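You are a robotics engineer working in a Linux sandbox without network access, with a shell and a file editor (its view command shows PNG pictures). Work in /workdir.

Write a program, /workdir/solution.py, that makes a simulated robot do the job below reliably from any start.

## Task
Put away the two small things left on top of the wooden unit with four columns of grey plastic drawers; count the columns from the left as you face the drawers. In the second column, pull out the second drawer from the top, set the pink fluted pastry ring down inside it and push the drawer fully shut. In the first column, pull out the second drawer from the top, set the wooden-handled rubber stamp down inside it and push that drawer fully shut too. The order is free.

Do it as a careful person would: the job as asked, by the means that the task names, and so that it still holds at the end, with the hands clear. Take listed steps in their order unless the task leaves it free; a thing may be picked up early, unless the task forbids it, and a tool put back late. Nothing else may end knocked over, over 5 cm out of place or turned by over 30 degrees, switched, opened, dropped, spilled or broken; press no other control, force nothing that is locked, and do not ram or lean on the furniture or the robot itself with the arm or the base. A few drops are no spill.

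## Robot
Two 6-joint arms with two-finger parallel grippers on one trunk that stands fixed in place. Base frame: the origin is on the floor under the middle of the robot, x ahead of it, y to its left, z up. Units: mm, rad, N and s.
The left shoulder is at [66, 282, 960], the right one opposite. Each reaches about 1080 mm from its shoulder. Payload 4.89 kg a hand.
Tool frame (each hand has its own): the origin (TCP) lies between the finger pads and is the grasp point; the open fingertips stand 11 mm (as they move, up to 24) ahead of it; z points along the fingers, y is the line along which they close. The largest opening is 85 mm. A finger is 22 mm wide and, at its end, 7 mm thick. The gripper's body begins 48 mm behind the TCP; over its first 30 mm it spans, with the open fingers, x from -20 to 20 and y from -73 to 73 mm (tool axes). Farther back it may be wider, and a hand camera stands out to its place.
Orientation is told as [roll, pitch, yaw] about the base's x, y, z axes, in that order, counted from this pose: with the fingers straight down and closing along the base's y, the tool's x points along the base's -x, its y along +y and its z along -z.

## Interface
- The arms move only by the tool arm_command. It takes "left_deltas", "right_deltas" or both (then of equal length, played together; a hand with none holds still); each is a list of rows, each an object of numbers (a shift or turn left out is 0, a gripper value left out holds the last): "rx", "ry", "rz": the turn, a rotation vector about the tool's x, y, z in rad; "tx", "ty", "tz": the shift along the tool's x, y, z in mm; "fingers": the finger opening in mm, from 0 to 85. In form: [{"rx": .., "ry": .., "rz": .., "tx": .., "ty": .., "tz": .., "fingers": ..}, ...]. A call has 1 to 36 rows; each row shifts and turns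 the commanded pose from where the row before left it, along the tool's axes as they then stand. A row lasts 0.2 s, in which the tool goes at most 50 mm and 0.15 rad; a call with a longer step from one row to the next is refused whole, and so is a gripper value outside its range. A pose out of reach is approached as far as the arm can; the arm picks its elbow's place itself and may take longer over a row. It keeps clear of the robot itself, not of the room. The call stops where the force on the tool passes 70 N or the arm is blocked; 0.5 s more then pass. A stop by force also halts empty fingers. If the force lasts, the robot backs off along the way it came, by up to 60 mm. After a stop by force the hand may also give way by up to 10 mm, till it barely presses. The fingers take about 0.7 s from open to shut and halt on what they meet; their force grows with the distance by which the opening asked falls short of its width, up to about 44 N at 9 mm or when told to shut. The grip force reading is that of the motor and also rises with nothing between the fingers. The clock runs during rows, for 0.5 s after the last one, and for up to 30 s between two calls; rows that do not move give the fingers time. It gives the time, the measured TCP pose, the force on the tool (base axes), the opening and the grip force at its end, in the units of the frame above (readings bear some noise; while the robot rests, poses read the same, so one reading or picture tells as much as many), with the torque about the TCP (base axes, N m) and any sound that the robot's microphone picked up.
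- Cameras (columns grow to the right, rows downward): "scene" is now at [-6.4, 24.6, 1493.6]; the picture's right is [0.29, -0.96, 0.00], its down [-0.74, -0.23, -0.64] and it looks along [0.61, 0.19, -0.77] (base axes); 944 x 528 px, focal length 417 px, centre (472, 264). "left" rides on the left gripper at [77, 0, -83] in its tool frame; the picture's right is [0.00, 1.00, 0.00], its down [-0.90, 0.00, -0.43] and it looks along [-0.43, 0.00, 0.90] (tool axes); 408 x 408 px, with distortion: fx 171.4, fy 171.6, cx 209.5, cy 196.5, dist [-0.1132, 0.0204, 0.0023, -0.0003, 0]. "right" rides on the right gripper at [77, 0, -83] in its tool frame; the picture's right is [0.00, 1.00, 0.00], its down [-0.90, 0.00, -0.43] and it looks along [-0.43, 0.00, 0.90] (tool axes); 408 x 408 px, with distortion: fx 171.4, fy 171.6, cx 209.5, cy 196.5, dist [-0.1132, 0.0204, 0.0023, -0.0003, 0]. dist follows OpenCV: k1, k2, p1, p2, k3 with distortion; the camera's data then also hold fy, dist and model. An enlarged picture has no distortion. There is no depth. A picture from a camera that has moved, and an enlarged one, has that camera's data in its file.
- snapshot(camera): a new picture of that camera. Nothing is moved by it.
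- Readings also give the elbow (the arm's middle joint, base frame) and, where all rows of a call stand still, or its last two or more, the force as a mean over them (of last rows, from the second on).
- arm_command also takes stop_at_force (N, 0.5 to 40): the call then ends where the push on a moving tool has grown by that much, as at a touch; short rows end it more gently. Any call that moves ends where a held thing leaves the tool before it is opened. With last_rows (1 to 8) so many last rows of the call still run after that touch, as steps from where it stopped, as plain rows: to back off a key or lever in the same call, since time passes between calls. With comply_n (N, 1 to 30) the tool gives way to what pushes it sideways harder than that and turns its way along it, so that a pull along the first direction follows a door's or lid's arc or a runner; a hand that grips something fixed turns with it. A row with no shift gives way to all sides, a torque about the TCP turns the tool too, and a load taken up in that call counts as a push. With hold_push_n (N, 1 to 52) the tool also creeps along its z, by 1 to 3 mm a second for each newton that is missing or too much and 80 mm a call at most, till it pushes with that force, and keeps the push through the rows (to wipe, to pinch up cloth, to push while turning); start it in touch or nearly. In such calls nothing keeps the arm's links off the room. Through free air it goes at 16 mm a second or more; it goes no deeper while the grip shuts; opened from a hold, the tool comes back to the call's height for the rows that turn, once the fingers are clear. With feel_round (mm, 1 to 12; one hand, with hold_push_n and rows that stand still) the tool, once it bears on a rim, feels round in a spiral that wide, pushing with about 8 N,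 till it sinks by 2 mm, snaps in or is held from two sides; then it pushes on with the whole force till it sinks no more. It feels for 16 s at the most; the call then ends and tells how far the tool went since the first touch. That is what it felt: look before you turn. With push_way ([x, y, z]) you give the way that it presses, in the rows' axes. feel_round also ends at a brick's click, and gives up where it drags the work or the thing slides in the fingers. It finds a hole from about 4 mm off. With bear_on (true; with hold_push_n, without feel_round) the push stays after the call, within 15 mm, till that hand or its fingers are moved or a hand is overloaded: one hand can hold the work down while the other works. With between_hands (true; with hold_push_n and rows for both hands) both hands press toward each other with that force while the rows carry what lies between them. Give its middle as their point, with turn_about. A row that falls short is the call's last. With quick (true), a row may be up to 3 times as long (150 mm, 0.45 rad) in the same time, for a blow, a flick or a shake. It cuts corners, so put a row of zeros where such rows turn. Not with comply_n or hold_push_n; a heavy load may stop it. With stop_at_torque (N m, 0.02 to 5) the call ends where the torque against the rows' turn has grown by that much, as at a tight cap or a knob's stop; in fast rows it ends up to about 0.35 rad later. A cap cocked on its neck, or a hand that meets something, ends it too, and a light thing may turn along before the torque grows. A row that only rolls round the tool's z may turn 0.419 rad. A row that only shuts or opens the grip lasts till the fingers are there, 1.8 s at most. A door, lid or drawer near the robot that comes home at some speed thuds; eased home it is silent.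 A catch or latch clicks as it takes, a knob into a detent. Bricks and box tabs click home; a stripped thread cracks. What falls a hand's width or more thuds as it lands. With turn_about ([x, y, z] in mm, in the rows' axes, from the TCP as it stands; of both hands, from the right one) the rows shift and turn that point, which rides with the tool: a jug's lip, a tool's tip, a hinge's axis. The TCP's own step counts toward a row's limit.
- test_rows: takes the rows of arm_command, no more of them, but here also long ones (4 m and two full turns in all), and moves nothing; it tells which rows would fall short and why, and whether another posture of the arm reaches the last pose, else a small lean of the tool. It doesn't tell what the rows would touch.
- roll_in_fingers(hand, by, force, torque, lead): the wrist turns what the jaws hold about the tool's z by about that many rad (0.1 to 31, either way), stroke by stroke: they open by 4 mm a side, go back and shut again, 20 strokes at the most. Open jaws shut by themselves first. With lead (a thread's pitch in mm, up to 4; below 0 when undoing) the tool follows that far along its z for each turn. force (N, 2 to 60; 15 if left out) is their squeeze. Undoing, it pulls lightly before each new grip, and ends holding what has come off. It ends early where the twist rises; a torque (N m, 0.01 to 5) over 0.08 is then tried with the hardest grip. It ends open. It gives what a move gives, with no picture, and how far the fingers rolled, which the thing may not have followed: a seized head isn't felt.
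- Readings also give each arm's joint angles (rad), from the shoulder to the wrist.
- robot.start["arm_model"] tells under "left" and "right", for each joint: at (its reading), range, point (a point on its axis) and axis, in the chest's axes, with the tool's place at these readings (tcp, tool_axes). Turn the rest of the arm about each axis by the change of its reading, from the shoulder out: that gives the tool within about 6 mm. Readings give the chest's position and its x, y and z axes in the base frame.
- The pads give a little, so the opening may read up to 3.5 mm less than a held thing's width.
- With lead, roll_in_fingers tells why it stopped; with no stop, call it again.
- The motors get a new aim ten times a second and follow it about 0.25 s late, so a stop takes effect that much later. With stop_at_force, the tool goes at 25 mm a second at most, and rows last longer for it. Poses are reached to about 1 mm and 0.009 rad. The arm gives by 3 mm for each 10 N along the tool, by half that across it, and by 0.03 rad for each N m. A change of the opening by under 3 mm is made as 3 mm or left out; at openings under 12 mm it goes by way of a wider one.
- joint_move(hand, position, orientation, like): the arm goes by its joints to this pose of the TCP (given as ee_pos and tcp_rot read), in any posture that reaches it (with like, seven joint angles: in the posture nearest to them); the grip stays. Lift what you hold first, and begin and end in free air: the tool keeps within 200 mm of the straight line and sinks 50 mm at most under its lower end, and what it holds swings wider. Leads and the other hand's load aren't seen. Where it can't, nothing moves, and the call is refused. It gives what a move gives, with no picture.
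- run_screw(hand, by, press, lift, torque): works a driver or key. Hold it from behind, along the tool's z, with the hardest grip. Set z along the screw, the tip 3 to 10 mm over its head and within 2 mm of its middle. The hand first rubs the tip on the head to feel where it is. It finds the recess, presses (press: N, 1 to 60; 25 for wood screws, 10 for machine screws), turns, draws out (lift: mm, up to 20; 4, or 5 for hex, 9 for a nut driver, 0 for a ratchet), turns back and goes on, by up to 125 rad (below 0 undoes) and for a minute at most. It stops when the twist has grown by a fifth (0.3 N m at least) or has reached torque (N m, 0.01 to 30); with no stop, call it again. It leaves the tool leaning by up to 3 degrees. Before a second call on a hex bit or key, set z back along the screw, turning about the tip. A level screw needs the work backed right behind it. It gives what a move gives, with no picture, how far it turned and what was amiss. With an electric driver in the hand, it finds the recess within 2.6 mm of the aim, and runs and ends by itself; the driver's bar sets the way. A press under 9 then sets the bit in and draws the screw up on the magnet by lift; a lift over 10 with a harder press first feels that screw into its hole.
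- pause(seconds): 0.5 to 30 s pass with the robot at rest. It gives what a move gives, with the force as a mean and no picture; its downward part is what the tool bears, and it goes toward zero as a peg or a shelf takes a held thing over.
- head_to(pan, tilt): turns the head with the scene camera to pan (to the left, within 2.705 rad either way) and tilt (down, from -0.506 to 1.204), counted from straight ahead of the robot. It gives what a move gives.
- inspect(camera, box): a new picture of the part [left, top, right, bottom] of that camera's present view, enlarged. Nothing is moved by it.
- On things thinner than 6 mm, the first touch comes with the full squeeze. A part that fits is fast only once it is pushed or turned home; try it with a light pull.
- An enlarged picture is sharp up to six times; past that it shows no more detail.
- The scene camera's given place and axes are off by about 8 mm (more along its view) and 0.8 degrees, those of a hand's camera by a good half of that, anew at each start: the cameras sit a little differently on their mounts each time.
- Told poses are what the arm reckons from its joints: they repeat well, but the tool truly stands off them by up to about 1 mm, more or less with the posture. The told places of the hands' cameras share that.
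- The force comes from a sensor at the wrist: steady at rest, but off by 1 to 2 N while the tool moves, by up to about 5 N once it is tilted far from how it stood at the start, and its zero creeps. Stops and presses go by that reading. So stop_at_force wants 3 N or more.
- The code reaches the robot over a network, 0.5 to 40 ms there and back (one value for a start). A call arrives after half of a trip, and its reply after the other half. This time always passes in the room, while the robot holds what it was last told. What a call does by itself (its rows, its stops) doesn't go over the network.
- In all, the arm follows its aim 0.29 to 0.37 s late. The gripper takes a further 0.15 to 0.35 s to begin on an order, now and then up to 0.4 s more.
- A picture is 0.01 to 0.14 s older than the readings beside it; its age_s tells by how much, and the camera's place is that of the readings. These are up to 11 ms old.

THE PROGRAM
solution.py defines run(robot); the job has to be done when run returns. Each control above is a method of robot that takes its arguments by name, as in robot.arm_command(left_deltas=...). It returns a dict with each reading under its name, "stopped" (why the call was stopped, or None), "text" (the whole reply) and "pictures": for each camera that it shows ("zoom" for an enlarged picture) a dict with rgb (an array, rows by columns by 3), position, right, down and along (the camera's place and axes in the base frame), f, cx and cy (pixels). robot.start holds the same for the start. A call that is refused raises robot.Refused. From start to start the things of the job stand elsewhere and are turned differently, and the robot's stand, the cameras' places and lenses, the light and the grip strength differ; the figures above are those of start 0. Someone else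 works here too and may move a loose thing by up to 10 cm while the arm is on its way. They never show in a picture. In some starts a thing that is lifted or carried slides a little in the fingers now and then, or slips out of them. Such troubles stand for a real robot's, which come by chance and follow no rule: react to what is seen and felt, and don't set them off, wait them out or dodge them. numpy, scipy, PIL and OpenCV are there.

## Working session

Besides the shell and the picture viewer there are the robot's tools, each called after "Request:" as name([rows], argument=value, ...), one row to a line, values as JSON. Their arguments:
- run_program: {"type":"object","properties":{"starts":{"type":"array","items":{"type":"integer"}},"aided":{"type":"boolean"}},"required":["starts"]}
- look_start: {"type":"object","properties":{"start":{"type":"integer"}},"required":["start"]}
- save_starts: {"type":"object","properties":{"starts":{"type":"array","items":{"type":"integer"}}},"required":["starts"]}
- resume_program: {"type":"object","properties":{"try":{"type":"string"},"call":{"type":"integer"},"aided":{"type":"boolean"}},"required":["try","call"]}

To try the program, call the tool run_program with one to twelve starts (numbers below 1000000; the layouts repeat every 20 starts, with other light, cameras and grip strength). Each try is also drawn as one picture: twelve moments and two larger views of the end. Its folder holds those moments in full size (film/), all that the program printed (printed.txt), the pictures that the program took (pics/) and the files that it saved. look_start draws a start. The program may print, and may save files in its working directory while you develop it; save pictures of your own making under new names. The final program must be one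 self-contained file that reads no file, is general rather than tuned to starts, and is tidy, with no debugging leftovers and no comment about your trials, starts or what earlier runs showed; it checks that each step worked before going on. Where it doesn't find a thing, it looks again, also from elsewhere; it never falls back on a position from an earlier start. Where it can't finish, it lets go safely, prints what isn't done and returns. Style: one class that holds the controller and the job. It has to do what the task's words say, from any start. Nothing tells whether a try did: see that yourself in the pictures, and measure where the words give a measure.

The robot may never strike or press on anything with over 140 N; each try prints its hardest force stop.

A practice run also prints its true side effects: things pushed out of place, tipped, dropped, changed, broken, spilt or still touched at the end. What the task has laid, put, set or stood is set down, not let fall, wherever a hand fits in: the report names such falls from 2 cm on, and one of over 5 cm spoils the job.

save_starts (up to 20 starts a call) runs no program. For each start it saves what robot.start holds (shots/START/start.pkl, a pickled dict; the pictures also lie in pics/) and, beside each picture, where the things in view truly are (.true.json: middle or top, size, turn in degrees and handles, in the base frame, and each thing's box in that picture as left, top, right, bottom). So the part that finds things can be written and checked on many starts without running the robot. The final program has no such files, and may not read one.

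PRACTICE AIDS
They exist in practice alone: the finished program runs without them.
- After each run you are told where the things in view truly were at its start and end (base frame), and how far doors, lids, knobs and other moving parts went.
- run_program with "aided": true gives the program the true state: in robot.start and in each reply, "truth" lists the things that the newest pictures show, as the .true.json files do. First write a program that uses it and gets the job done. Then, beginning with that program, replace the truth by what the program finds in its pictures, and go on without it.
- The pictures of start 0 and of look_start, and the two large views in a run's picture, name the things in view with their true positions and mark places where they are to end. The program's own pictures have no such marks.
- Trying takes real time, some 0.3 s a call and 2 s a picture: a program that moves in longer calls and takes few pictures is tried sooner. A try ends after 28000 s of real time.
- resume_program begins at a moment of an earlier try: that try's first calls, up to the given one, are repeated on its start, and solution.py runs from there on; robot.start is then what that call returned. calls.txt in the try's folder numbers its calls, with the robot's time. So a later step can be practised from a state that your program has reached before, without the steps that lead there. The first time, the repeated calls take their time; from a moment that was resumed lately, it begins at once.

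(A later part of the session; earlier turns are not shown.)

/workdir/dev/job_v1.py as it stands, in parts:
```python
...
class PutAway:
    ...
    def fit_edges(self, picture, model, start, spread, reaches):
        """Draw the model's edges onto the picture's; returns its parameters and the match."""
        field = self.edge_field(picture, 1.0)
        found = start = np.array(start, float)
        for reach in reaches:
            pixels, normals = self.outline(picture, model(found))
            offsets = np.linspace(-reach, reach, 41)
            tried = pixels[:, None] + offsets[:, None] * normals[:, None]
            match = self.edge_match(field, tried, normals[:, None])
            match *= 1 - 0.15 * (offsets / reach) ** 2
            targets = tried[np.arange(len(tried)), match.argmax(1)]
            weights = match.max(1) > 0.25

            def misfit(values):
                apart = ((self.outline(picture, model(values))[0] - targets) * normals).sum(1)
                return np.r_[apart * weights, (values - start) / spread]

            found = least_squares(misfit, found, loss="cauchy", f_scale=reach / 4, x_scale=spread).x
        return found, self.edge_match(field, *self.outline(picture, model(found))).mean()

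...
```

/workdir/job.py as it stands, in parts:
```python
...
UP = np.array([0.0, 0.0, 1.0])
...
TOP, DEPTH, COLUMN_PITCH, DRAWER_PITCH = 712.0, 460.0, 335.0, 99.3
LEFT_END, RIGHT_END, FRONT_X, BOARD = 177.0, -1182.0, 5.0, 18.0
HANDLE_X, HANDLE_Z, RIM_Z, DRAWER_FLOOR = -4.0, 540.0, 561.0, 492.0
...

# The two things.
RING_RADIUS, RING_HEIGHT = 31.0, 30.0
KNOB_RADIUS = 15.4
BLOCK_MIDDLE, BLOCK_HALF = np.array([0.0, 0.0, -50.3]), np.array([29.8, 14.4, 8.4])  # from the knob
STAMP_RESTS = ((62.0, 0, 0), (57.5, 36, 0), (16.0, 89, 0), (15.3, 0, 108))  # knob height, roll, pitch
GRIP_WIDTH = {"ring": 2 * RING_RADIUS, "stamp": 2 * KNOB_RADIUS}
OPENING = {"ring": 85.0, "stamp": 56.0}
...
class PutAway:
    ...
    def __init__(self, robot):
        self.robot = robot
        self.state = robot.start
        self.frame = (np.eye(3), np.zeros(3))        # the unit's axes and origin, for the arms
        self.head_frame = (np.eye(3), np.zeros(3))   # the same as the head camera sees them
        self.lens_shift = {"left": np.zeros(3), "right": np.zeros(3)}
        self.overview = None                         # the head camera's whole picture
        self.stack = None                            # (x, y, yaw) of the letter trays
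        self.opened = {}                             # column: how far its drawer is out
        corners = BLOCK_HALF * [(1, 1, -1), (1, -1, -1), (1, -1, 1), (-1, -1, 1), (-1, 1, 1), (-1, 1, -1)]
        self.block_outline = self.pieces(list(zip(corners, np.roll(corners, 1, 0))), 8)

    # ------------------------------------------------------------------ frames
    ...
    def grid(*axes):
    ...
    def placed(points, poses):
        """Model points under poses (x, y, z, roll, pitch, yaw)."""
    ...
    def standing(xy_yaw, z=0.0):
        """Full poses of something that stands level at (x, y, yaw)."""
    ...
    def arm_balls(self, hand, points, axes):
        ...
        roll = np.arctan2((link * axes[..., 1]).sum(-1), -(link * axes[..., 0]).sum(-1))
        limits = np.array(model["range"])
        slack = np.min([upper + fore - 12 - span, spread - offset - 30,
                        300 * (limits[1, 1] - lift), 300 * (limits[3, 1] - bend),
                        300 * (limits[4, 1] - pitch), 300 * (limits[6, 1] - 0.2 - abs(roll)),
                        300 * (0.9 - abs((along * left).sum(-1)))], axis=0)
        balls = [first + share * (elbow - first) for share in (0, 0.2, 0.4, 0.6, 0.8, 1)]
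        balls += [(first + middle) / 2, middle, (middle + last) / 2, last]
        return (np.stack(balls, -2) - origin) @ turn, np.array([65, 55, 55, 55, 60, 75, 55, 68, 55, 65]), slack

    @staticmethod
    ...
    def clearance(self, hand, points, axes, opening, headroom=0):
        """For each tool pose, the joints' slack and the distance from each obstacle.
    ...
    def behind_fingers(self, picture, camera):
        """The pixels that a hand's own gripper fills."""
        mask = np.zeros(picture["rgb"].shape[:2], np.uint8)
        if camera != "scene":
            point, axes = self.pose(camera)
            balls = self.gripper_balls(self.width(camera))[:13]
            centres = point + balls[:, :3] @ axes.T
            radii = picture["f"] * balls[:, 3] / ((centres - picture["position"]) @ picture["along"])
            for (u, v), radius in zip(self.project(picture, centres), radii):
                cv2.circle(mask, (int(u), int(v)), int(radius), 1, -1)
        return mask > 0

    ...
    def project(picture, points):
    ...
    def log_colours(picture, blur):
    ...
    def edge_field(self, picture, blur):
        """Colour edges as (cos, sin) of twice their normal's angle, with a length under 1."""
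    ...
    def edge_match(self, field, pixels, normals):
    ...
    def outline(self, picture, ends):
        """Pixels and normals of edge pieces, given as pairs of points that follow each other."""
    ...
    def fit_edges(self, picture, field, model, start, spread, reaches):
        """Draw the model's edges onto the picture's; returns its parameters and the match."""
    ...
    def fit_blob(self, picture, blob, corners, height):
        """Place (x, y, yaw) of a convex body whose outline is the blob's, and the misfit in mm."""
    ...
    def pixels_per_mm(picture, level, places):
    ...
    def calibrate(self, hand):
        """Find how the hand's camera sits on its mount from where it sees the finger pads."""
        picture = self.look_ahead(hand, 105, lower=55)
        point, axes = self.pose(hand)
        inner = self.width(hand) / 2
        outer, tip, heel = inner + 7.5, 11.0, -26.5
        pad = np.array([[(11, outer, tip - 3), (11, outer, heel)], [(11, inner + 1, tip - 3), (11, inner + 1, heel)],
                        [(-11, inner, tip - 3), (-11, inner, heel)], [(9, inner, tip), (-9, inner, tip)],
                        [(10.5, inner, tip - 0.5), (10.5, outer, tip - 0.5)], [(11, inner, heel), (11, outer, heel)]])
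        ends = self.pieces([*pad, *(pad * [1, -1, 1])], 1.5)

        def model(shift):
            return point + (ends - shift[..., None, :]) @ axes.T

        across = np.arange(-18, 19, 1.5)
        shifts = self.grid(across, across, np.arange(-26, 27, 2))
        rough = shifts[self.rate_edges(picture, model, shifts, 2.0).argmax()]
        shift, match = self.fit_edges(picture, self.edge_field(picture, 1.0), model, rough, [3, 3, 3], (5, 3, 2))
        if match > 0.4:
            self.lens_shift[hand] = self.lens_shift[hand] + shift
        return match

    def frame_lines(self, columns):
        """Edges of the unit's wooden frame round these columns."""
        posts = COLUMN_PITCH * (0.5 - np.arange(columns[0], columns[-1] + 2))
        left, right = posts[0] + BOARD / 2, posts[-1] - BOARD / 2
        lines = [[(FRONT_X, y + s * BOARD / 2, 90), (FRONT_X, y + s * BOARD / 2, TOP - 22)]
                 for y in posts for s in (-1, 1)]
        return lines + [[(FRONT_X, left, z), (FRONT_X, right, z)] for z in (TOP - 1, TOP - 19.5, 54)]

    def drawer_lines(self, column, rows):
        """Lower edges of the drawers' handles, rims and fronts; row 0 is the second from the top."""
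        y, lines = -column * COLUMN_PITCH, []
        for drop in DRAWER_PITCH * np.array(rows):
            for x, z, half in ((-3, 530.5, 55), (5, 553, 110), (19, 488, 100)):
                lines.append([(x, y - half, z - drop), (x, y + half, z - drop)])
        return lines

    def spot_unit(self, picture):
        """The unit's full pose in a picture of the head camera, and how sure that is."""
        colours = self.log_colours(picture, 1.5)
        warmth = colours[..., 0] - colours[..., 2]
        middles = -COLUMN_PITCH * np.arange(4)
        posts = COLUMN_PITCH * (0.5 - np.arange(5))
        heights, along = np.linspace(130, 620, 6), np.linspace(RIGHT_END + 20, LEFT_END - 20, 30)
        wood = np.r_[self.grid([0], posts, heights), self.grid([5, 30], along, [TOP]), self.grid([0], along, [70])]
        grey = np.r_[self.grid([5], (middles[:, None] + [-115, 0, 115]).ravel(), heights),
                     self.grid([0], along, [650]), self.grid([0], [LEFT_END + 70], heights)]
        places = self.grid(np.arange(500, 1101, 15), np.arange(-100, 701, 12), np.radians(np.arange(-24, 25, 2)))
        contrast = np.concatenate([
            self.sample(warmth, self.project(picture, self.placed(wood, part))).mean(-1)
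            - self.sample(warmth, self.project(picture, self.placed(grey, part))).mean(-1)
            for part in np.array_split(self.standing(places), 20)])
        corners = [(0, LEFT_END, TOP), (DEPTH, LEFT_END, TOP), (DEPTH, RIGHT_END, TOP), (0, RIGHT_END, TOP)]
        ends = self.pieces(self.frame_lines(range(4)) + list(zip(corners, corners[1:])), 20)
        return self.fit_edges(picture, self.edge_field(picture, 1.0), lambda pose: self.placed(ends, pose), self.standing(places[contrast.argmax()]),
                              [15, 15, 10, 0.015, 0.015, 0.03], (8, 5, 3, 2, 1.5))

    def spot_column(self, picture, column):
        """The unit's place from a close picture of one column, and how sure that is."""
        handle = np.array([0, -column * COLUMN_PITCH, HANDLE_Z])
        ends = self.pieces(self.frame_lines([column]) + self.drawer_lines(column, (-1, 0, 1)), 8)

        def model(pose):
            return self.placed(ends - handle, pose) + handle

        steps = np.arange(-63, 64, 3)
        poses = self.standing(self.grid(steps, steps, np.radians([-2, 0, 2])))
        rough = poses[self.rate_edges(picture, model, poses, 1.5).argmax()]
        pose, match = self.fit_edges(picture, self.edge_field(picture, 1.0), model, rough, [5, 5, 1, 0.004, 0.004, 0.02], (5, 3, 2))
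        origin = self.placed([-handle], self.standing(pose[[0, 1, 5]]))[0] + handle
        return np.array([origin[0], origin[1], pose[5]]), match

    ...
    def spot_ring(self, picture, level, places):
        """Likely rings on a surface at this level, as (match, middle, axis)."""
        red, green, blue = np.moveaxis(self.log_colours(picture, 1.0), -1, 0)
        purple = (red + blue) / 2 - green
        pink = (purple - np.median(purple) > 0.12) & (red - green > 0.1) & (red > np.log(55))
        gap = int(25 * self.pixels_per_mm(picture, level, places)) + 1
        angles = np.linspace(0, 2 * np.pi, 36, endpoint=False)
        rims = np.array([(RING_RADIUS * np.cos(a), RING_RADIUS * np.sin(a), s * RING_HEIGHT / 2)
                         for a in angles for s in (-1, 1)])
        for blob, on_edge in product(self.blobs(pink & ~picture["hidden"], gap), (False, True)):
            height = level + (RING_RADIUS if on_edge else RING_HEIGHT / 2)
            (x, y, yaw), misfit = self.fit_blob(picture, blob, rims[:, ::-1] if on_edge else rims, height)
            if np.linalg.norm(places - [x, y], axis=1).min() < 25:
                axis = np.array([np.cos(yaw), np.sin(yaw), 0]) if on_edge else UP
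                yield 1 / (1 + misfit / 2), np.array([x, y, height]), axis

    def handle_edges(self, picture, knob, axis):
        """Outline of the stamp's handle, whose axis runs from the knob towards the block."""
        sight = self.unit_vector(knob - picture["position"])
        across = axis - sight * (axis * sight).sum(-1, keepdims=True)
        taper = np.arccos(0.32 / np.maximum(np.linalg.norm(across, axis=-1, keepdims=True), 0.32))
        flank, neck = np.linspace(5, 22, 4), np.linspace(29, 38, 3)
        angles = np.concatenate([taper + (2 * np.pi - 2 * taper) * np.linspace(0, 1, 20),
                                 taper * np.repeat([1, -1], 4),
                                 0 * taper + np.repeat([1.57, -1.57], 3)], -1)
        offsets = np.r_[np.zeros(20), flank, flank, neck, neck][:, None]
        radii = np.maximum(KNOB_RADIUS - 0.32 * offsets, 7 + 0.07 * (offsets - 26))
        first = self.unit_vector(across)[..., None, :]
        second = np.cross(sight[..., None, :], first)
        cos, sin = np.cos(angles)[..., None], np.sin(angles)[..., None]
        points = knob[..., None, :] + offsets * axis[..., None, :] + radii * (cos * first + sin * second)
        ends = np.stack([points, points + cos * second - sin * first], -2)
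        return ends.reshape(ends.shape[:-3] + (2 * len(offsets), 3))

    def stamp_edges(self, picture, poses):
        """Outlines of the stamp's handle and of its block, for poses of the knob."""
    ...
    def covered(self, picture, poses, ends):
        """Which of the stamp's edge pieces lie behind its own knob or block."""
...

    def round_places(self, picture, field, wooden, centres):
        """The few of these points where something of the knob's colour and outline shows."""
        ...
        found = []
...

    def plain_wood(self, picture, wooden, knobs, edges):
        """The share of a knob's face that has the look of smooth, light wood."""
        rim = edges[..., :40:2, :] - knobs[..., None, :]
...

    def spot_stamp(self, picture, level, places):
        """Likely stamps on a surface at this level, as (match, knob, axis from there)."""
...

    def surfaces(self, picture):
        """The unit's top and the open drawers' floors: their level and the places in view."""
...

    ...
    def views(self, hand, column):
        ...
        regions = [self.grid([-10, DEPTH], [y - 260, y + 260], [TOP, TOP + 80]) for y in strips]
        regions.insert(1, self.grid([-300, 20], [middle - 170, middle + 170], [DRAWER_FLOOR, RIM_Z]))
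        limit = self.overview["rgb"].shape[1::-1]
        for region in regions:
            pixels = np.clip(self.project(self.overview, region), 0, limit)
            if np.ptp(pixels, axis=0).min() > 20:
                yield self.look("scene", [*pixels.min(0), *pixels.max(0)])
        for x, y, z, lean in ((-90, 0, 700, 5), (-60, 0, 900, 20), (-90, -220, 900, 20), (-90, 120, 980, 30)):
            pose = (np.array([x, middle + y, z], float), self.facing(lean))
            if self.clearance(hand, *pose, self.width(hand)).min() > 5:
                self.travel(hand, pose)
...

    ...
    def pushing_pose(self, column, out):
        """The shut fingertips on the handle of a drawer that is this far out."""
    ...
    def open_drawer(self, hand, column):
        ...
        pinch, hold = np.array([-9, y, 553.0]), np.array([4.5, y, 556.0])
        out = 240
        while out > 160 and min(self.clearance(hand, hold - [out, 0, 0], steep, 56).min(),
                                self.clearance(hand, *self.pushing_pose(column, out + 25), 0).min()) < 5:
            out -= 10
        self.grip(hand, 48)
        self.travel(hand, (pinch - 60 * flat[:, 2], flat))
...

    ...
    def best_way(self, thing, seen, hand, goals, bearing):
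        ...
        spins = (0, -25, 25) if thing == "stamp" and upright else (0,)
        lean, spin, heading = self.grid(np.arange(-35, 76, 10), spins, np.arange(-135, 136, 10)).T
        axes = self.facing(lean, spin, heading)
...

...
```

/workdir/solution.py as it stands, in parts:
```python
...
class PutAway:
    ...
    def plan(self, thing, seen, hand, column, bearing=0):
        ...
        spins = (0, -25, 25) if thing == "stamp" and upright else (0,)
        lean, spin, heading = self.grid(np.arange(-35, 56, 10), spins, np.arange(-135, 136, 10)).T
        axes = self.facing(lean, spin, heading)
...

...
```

```bash
cd /workdir; python - <<'EOF'
s=open('job.py').read()
def rep(a,b):
    global s
    assert s.count(a)==1,(s.count(a),a)
    s=s.replace(a,b)
rep("np.arange(-35, 76, 10)","np.arange(-35, 56, 10)")
rep('''# The two things.
RING_RADIUS, RING_HEIGHT = 31.0, 30.0
KNOB_RADIUS = 15.4
BLOCK_MIDDLE, BLOCK_HALF = np.array([0.0, 0.0, -50.3]), np.array([29.8, 14.4, 8.4])  # from the knob
STAMP_RESTS = ((62.0, 0, 0), (57.5, 36, 0), (16.0, 89, 0), (15.3, 0, 108))  # knob height, roll, pitch
''','''# The two things. The stamp's origin is the middle of its knob; each way in which it can come to
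# rest is given as the knob's height, a roll and a pitch.
RING_RADIUS, RING_HEIGHT = 31.0, 30.0
KNOB_RADIUS = 15.4
BLOCK_MIDDLE, BLOCK_HALF = np.array([0.0, 0.0, -50.3]), np.array([29.8, 14.4, 8.4])
STAMP_RESTS = ((62.0, 0, 0), (57.5, 36, 0), (16.0, 89, 0), (15.3, 0, 108))
''')
rep('''        corners = BLOCK_HALF * [(1, 1, -1), (1, -1, -1), (1, -1, 1), (-1, -1, 1), (-1, 1, 1), (-1, 1, -1)]
''','''        corners = BLOCK_HALF * [(1, 1, -1), (1, -1, -1), (1, -1, 1),
                                (-1, -1, 1), (-1, 1, 1), (-1, 1, -1)]
''')
rep('''        return (np.stack(balls, -2) - origin) @ turn, np.array([65, 55, 55, 55, 60, 75, 55, 68, 55, 65]), slack
''','''        radii = np.array([65, 55, 55, 55, 60, 75, 55, 68, 55, 65])
        return (np.stack(balls, -2) - origin) @ turn, radii, slack
''')
rep('''            radii = picture["f"] * balls[:, 3] / ((centres - picture["position"]) @ picture["along"])
            for (u, v), radius in zip(self.project(picture, centres), radii):
''','''            radii = balls[:, 3] / ((centres - picture["position"]) @ picture["along"])
            for (u, v), radius in zip(self.project(picture, centres), picture["f"] * radii):
''')
rep('''        pad = np.array([[(11, outer, tip - 3), (11, outer, heel)], [(11, inner + 1, tip - 3), (11, inner + 1, heel)],
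                        [(-11, inner, tip - 3), (-11, inner, heel)], [(9, inner, tip), (-9, inner, tip)],
                        [(10.5, inner, tip - 0.5), (10.5, outer, tip - 0.5)], [(11, inner, heel), (11, outer, heel)]])
''','''        pad = np.array([[(11, outer, tip - 3), (11, outer, heel)],
                        [(11, inner + 1, tip - 3), (11, inner + 1, heel)],
                        [(-11, inner, tip - 3), (-11, inner, heel)],
                        [(9, inner, tip), (-9, inner, tip)],
                        [(10.5, inner, tip - 0.5), (10.5, outer, tip - 0.5)],
                        [(11, inner, heel), (11, outer, heel)]])
''')
rep('''        shift, match = self.fit_edges(picture, self.edge_field(picture, 1.0), model, rough, [3, 3, 3], (5, 3, 2))
        if match > 0.4:
            self.lens_shift[hand] = self.lens_shift[hand] + shift
        return match
''','''        field = self.edge_field(picture, 1.0)
        shift, match = self.fit_edges(picture, field, model, rough, [3, 3, 3], (5, 3, 2))
        if match > 0.4:
            self.lens_shift[hand] = self.lens_shift[hand] + shift
''')
rep('''        return lines + [[(FRONT_X, left, z), (FRONT_X, right, z)] for z in (TOP - 1, TOP - 19.5, 54)]
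''','''        levels = (TOP - 1, TOP - 19.5, 54)
        return lines + [[(FRONT_X, left, z), (FRONT_X, right, z)] for z in levels]
''')
rep('''        """Lower edges of the drawers' handles, rims and fronts; row 0 is the second from the top."""''',
'''        """Lower edges of drawers' handles, rims and fronts; row 0 is the second from the top."""''')
rep('''        wood = np.r_[self.grid([0], posts, heights), self.grid([5, 30], along, [TOP]), self.grid([0], along, [70])]
''','''        wood = np.r_[self.grid([0], posts, heights), self.grid([5, 30], along, [TOP]),
                     self.grid([0], along, [70])]
''')
rep('''        places = self.grid(np.arange(500, 1101, 15), np.arange(-100, 701, 12), np.radians(np.arange(-24, 25, 2)))
''','''        places = self.grid(np.arange(500, 1101, 15), np.arange(-100, 701, 12),
                           np.radians(np.arange(-24, 25, 2)))
''')
rep('''        corners = [(0, LEFT_END, TOP), (DEPTH, LEFT_END, TOP), (DEPTH, RIGHT_END, TOP), (0, RIGHT_END, TOP)]
''','''        corners = [(0, LEFT_END, TOP), (DEPTH, LEFT_END, TOP),
                   (DEPTH, RIGHT_END, TOP), (0, RIGHT_END, TOP)]
''')
rep('''        return self.fit_edges(picture, self.edge_field(picture, 1.0), lambda pose: self.placed(ends, pose), self.standing(places[contrast.argmax()]),
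                              [15, 15, 10, 0.015, 0.015, 0.03], (8, 5, 3, 2, 1.5))
''','''        field, rough = self.edge_field(picture, 1.0), self.standing(places[contrast.argmax()])
        return self.fit_edges(picture, field, lambda pose: self.placed(ends, pose), rough,
                              [15, 15, 10, 0.015, 0.015, 0.03], (8, 5, 3, 2, 1.5))
''')
rep('''        pose, match = self.fit_edges(picture, self.edge_field(picture, 1.0), model, rough, [5, 5, 1, 0.004, 0.004, 0.02], (5, 3, 2))
''','''        pose, match = self.fit_edges(picture, self.edge_field(picture, 1.0), model, rough,
                                     [5, 5, 1, 0.004, 0.004, 0.02], (5, 3, 2))
''')
rep('''            (x, y, yaw), misfit = self.fit_blob(picture, blob, rims[:, ::-1] if on_edge else rims, height)
''','''            corners = rims[:, ::-1] if on_edge else rims
            (x, y, yaw), misfit = self.fit_blob(picture, blob, corners, height)
''')
rep('''        points = knob[..., None, :] + offsets * axis[..., None, :] + radii * (cos * first + sin * second)
''','''        points = knob[..., None, :] + offsets * axis[..., None, :]
        points = points + radii * (cos * first + sin * second)
''')
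a=s.index("    def spot_stamp(self, picture, level, places):"); b=s.index("    def surfaces(self, picture):")
s=s[:a]+'''    def rate_stamp(self, picture, field, wooden, poses):
        """How much the picture looks like the stamp, at each of these poses."""
        handle, block = self.stamp_edges(picture, poses)
        rating = self.plain_wood(picture, wooden, poses[..., :3], handle)
        for ends in (handle, block):
            shown = ~self.covered(picture, poses, ends)
            match = (shown * self.edge_match(field, *self.outline(picture, ends))).mean(-1)
            rating = rating * np.sqrt(np.maximum(match, 0) / (0.4 + 0.6 * shown.mean(-1)))
        return rating

    def spot_stamp(self, picture, level, places):
        """Likely stamps on a surface at this level, as (match, knob, axis from there)."""
        size = self.pixels_per_mm(picture, level, places)
        coarse, fine = [np.where(picture["hidden"], 0, self.edge_field(picture, blur))
                        for blur in (max(1.0, 1.2 * size), 1.0)]
        wooden = self.wood_mask(picture, size)
        nudges = self.standing(self.grid((-3, 0, 3), (-3, 0, 3), np.radians(np.arange(0, 360, 10))))
        for height, roll, pitch in STAMP_RESTS:
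            rest = np.array([0, 0, level + height, np.radians(roll), np.radians(pitch), 0])

            def model(place):
                return np.concatenate(self.stamp_edges(picture, rest + self.standing(place)))

            rough, centres = [], places @ np.eye(2, 3) + rest[:3]
            for knob in self.round_places(picture, coarse, wooden, centres):
                poses = rest + nudges + np.r_[knob[:2], np.zeros(4)]
                rating = self.rate_stamp(picture, coarse, wooden, poses)
                rough.append((rating.max(), *poses[rating.argmax(), [0, 1, 5]]))
            for _, *start in sorted(rough)[-2:]:
                reaches = (3 * size, 2 * size, 1.5)
                place, _ = self.fit_edges(picture, fine, model, start, [3, 3, 0.2], reaches)
                pose = rest + self.standing(place)
                axis = Rotation.from_euler("xyz", pose[3:]).apply(-UP)
                yield self.rate_stamp(picture, coarse, wooden, pose), pose[:3], axis

'''+s[b:]
rep('''    def round_places(self, picture, field, wooden, centres):''','''    def wood_mask(self, picture, size):
        """The pixels that have the look of smooth, light wood; size is in pixels per mm."""
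        red, green, blue = np.moveaxis(self.log_colours(picture, 1.0), -1, 0)
        reddish = (red - green > 0.06) | (red > np.log(255))
        warm = reddish & (red - blue > 0.15) & (green - blue > 0.06) & (red > np.log(55))
        smooth = np.hypot(*np.gradient(green)) * size < 0.08
        return (warm & smooth & ~picture["hidden"]).astype(np.float32)

    def round_places(self, picture, field, wooden, centres):''')
rep('''        """The share of a knob's face that has the look of smooth, light wood."""''','''        """The share of a knob's face that looks wooden."""''')
rep('''        regions.insert(1, self.grid([-300, 20], [middle - 170, middle + 170], [DRAWER_FLOOR, RIM_Z]))
''','''        drawer = self.grid([-300, 20], [middle - 170, middle + 170], [DRAWER_FLOOR, RIM_Z])
''')
rep('''        for region in regions:
''','''        for region in (regions[0], drawer, *regions[1:]):
''')
rep('''        for x, y, z, lean in ((-90, 0, 700, 5), (-60, 0, 900, 20), (-90, -220, 900, 20), (-90, 120, 980, 30)):
''','''        for x, y, z, lean in ((-90, 0, 700, 5), (-60, 0, 900, 20),
                              (-90, -220, 900, 20), (-90, 120, 980, 30)):
''')
rep('''        out = 240
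        while out > 160 and min(self.clearance(hand, hold - [out, 0, 0], steep, 56).min(),
                                self.clearance(hand, *self.pushing_pose(column, out + 25), 0).min()) < 5:
            out -= 10
''','''        for out in range(240, 150, -10):
            pulling = self.clearance(hand, hold - [out, 0, 0], steep, 56)
            pushing = self.clearance(hand, *self.pushing_pose(column, out + 25), 0)
            if min(pulling.min(), pushing.min()) >= 5:
                break
''')
open('job.py','w').write(s)
EOF
awk 'length>100 {print FNR": "$0}' job.py; python -m pyflakes job.py 2>&1 | head; python -c "import job"; sed -i 's/m=super().calibrate(hand,\*a); print(.calibrate.,hand,self.lens_shift\[hand\].round(1),m); return m/super().calibrate(hand,*a); print("calibrate",hand,self.lens_shift[hand].round(1))/' dev/wrap.py; grep -n calibrate dev/wrap.py; cat dev/brief.py; cat job.py dev/wrap.py > solution.py
```

```text
python3.13: No module named pyflakes
31:    def calibrate(self,hand,*a):
32:        super().calibrate(hand,*a); print("calibrate",hand,self.lens_shift[hand].round(1))
import sys,glob,re
for pat in sys.argv[1:]:
  for d in sorted(glob.glob(pat)):
    out=[]
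    for l in open(d+'/trace.txt'):
        n=[float(x) for x in re.findall(r'-?\d+\.?\d*(?:e-?\d+)?',l)]
        if l.startswith('spot'):
            out.append(l.split()[1][0]+(':None' if l.split()[2]=='None' else '(%.0f,%.0f,%.0f|%.2f)'%(*n[:3],n[6])))
        elif l.startswith('calib'): out.append('cal%.2f'%n[3])
        elif l.startswith('unit'): out.append('unit%.2f'%n[6])
        elif l.startswith('stack'): out.append('st'+str([round(x) for x in n]).replace(' ',''))
        elif l.startswith('column'): out.append('col(%.1f°|%.2f)'%(n[4],n[5]))
        elif l.startswith('press'): out.append('p%.1f'%n[0] if n else 'pNone')
        elif 'left the tool' in l: out.append('SLIP')
        elif l.startswith('Not done') or l.startswith('Trace') or l.startswith('INJ'): out.append('!!'+l.strip())
        elif 'stopped' in l and 'changed by as much' not in l: out.append('STOP:'+l[l.index('stopped'):][:70].strip())
        elif 'stopped' in l and n[2]>-999 and not(abs(n[2]+27)<6 and abs(n[4]-552)<4): out.append('touch z%.0f'%n[4])
        if 'ound' in l and 'found' not in l: out.append('SND'+l[l.rindex('['):].strip()[:50])
    print(d[5:],' '.join(out))
```

```bash
cd /workdir; sed -i "s/elif l.startswith('calib'): out.append('cal%.2f'%n\[3\])/elif l.startswith('calib'): out.append('cal%s'%[round(x) for x in n[:3]])/" dev/brief.py
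```

```text
(no output)
```

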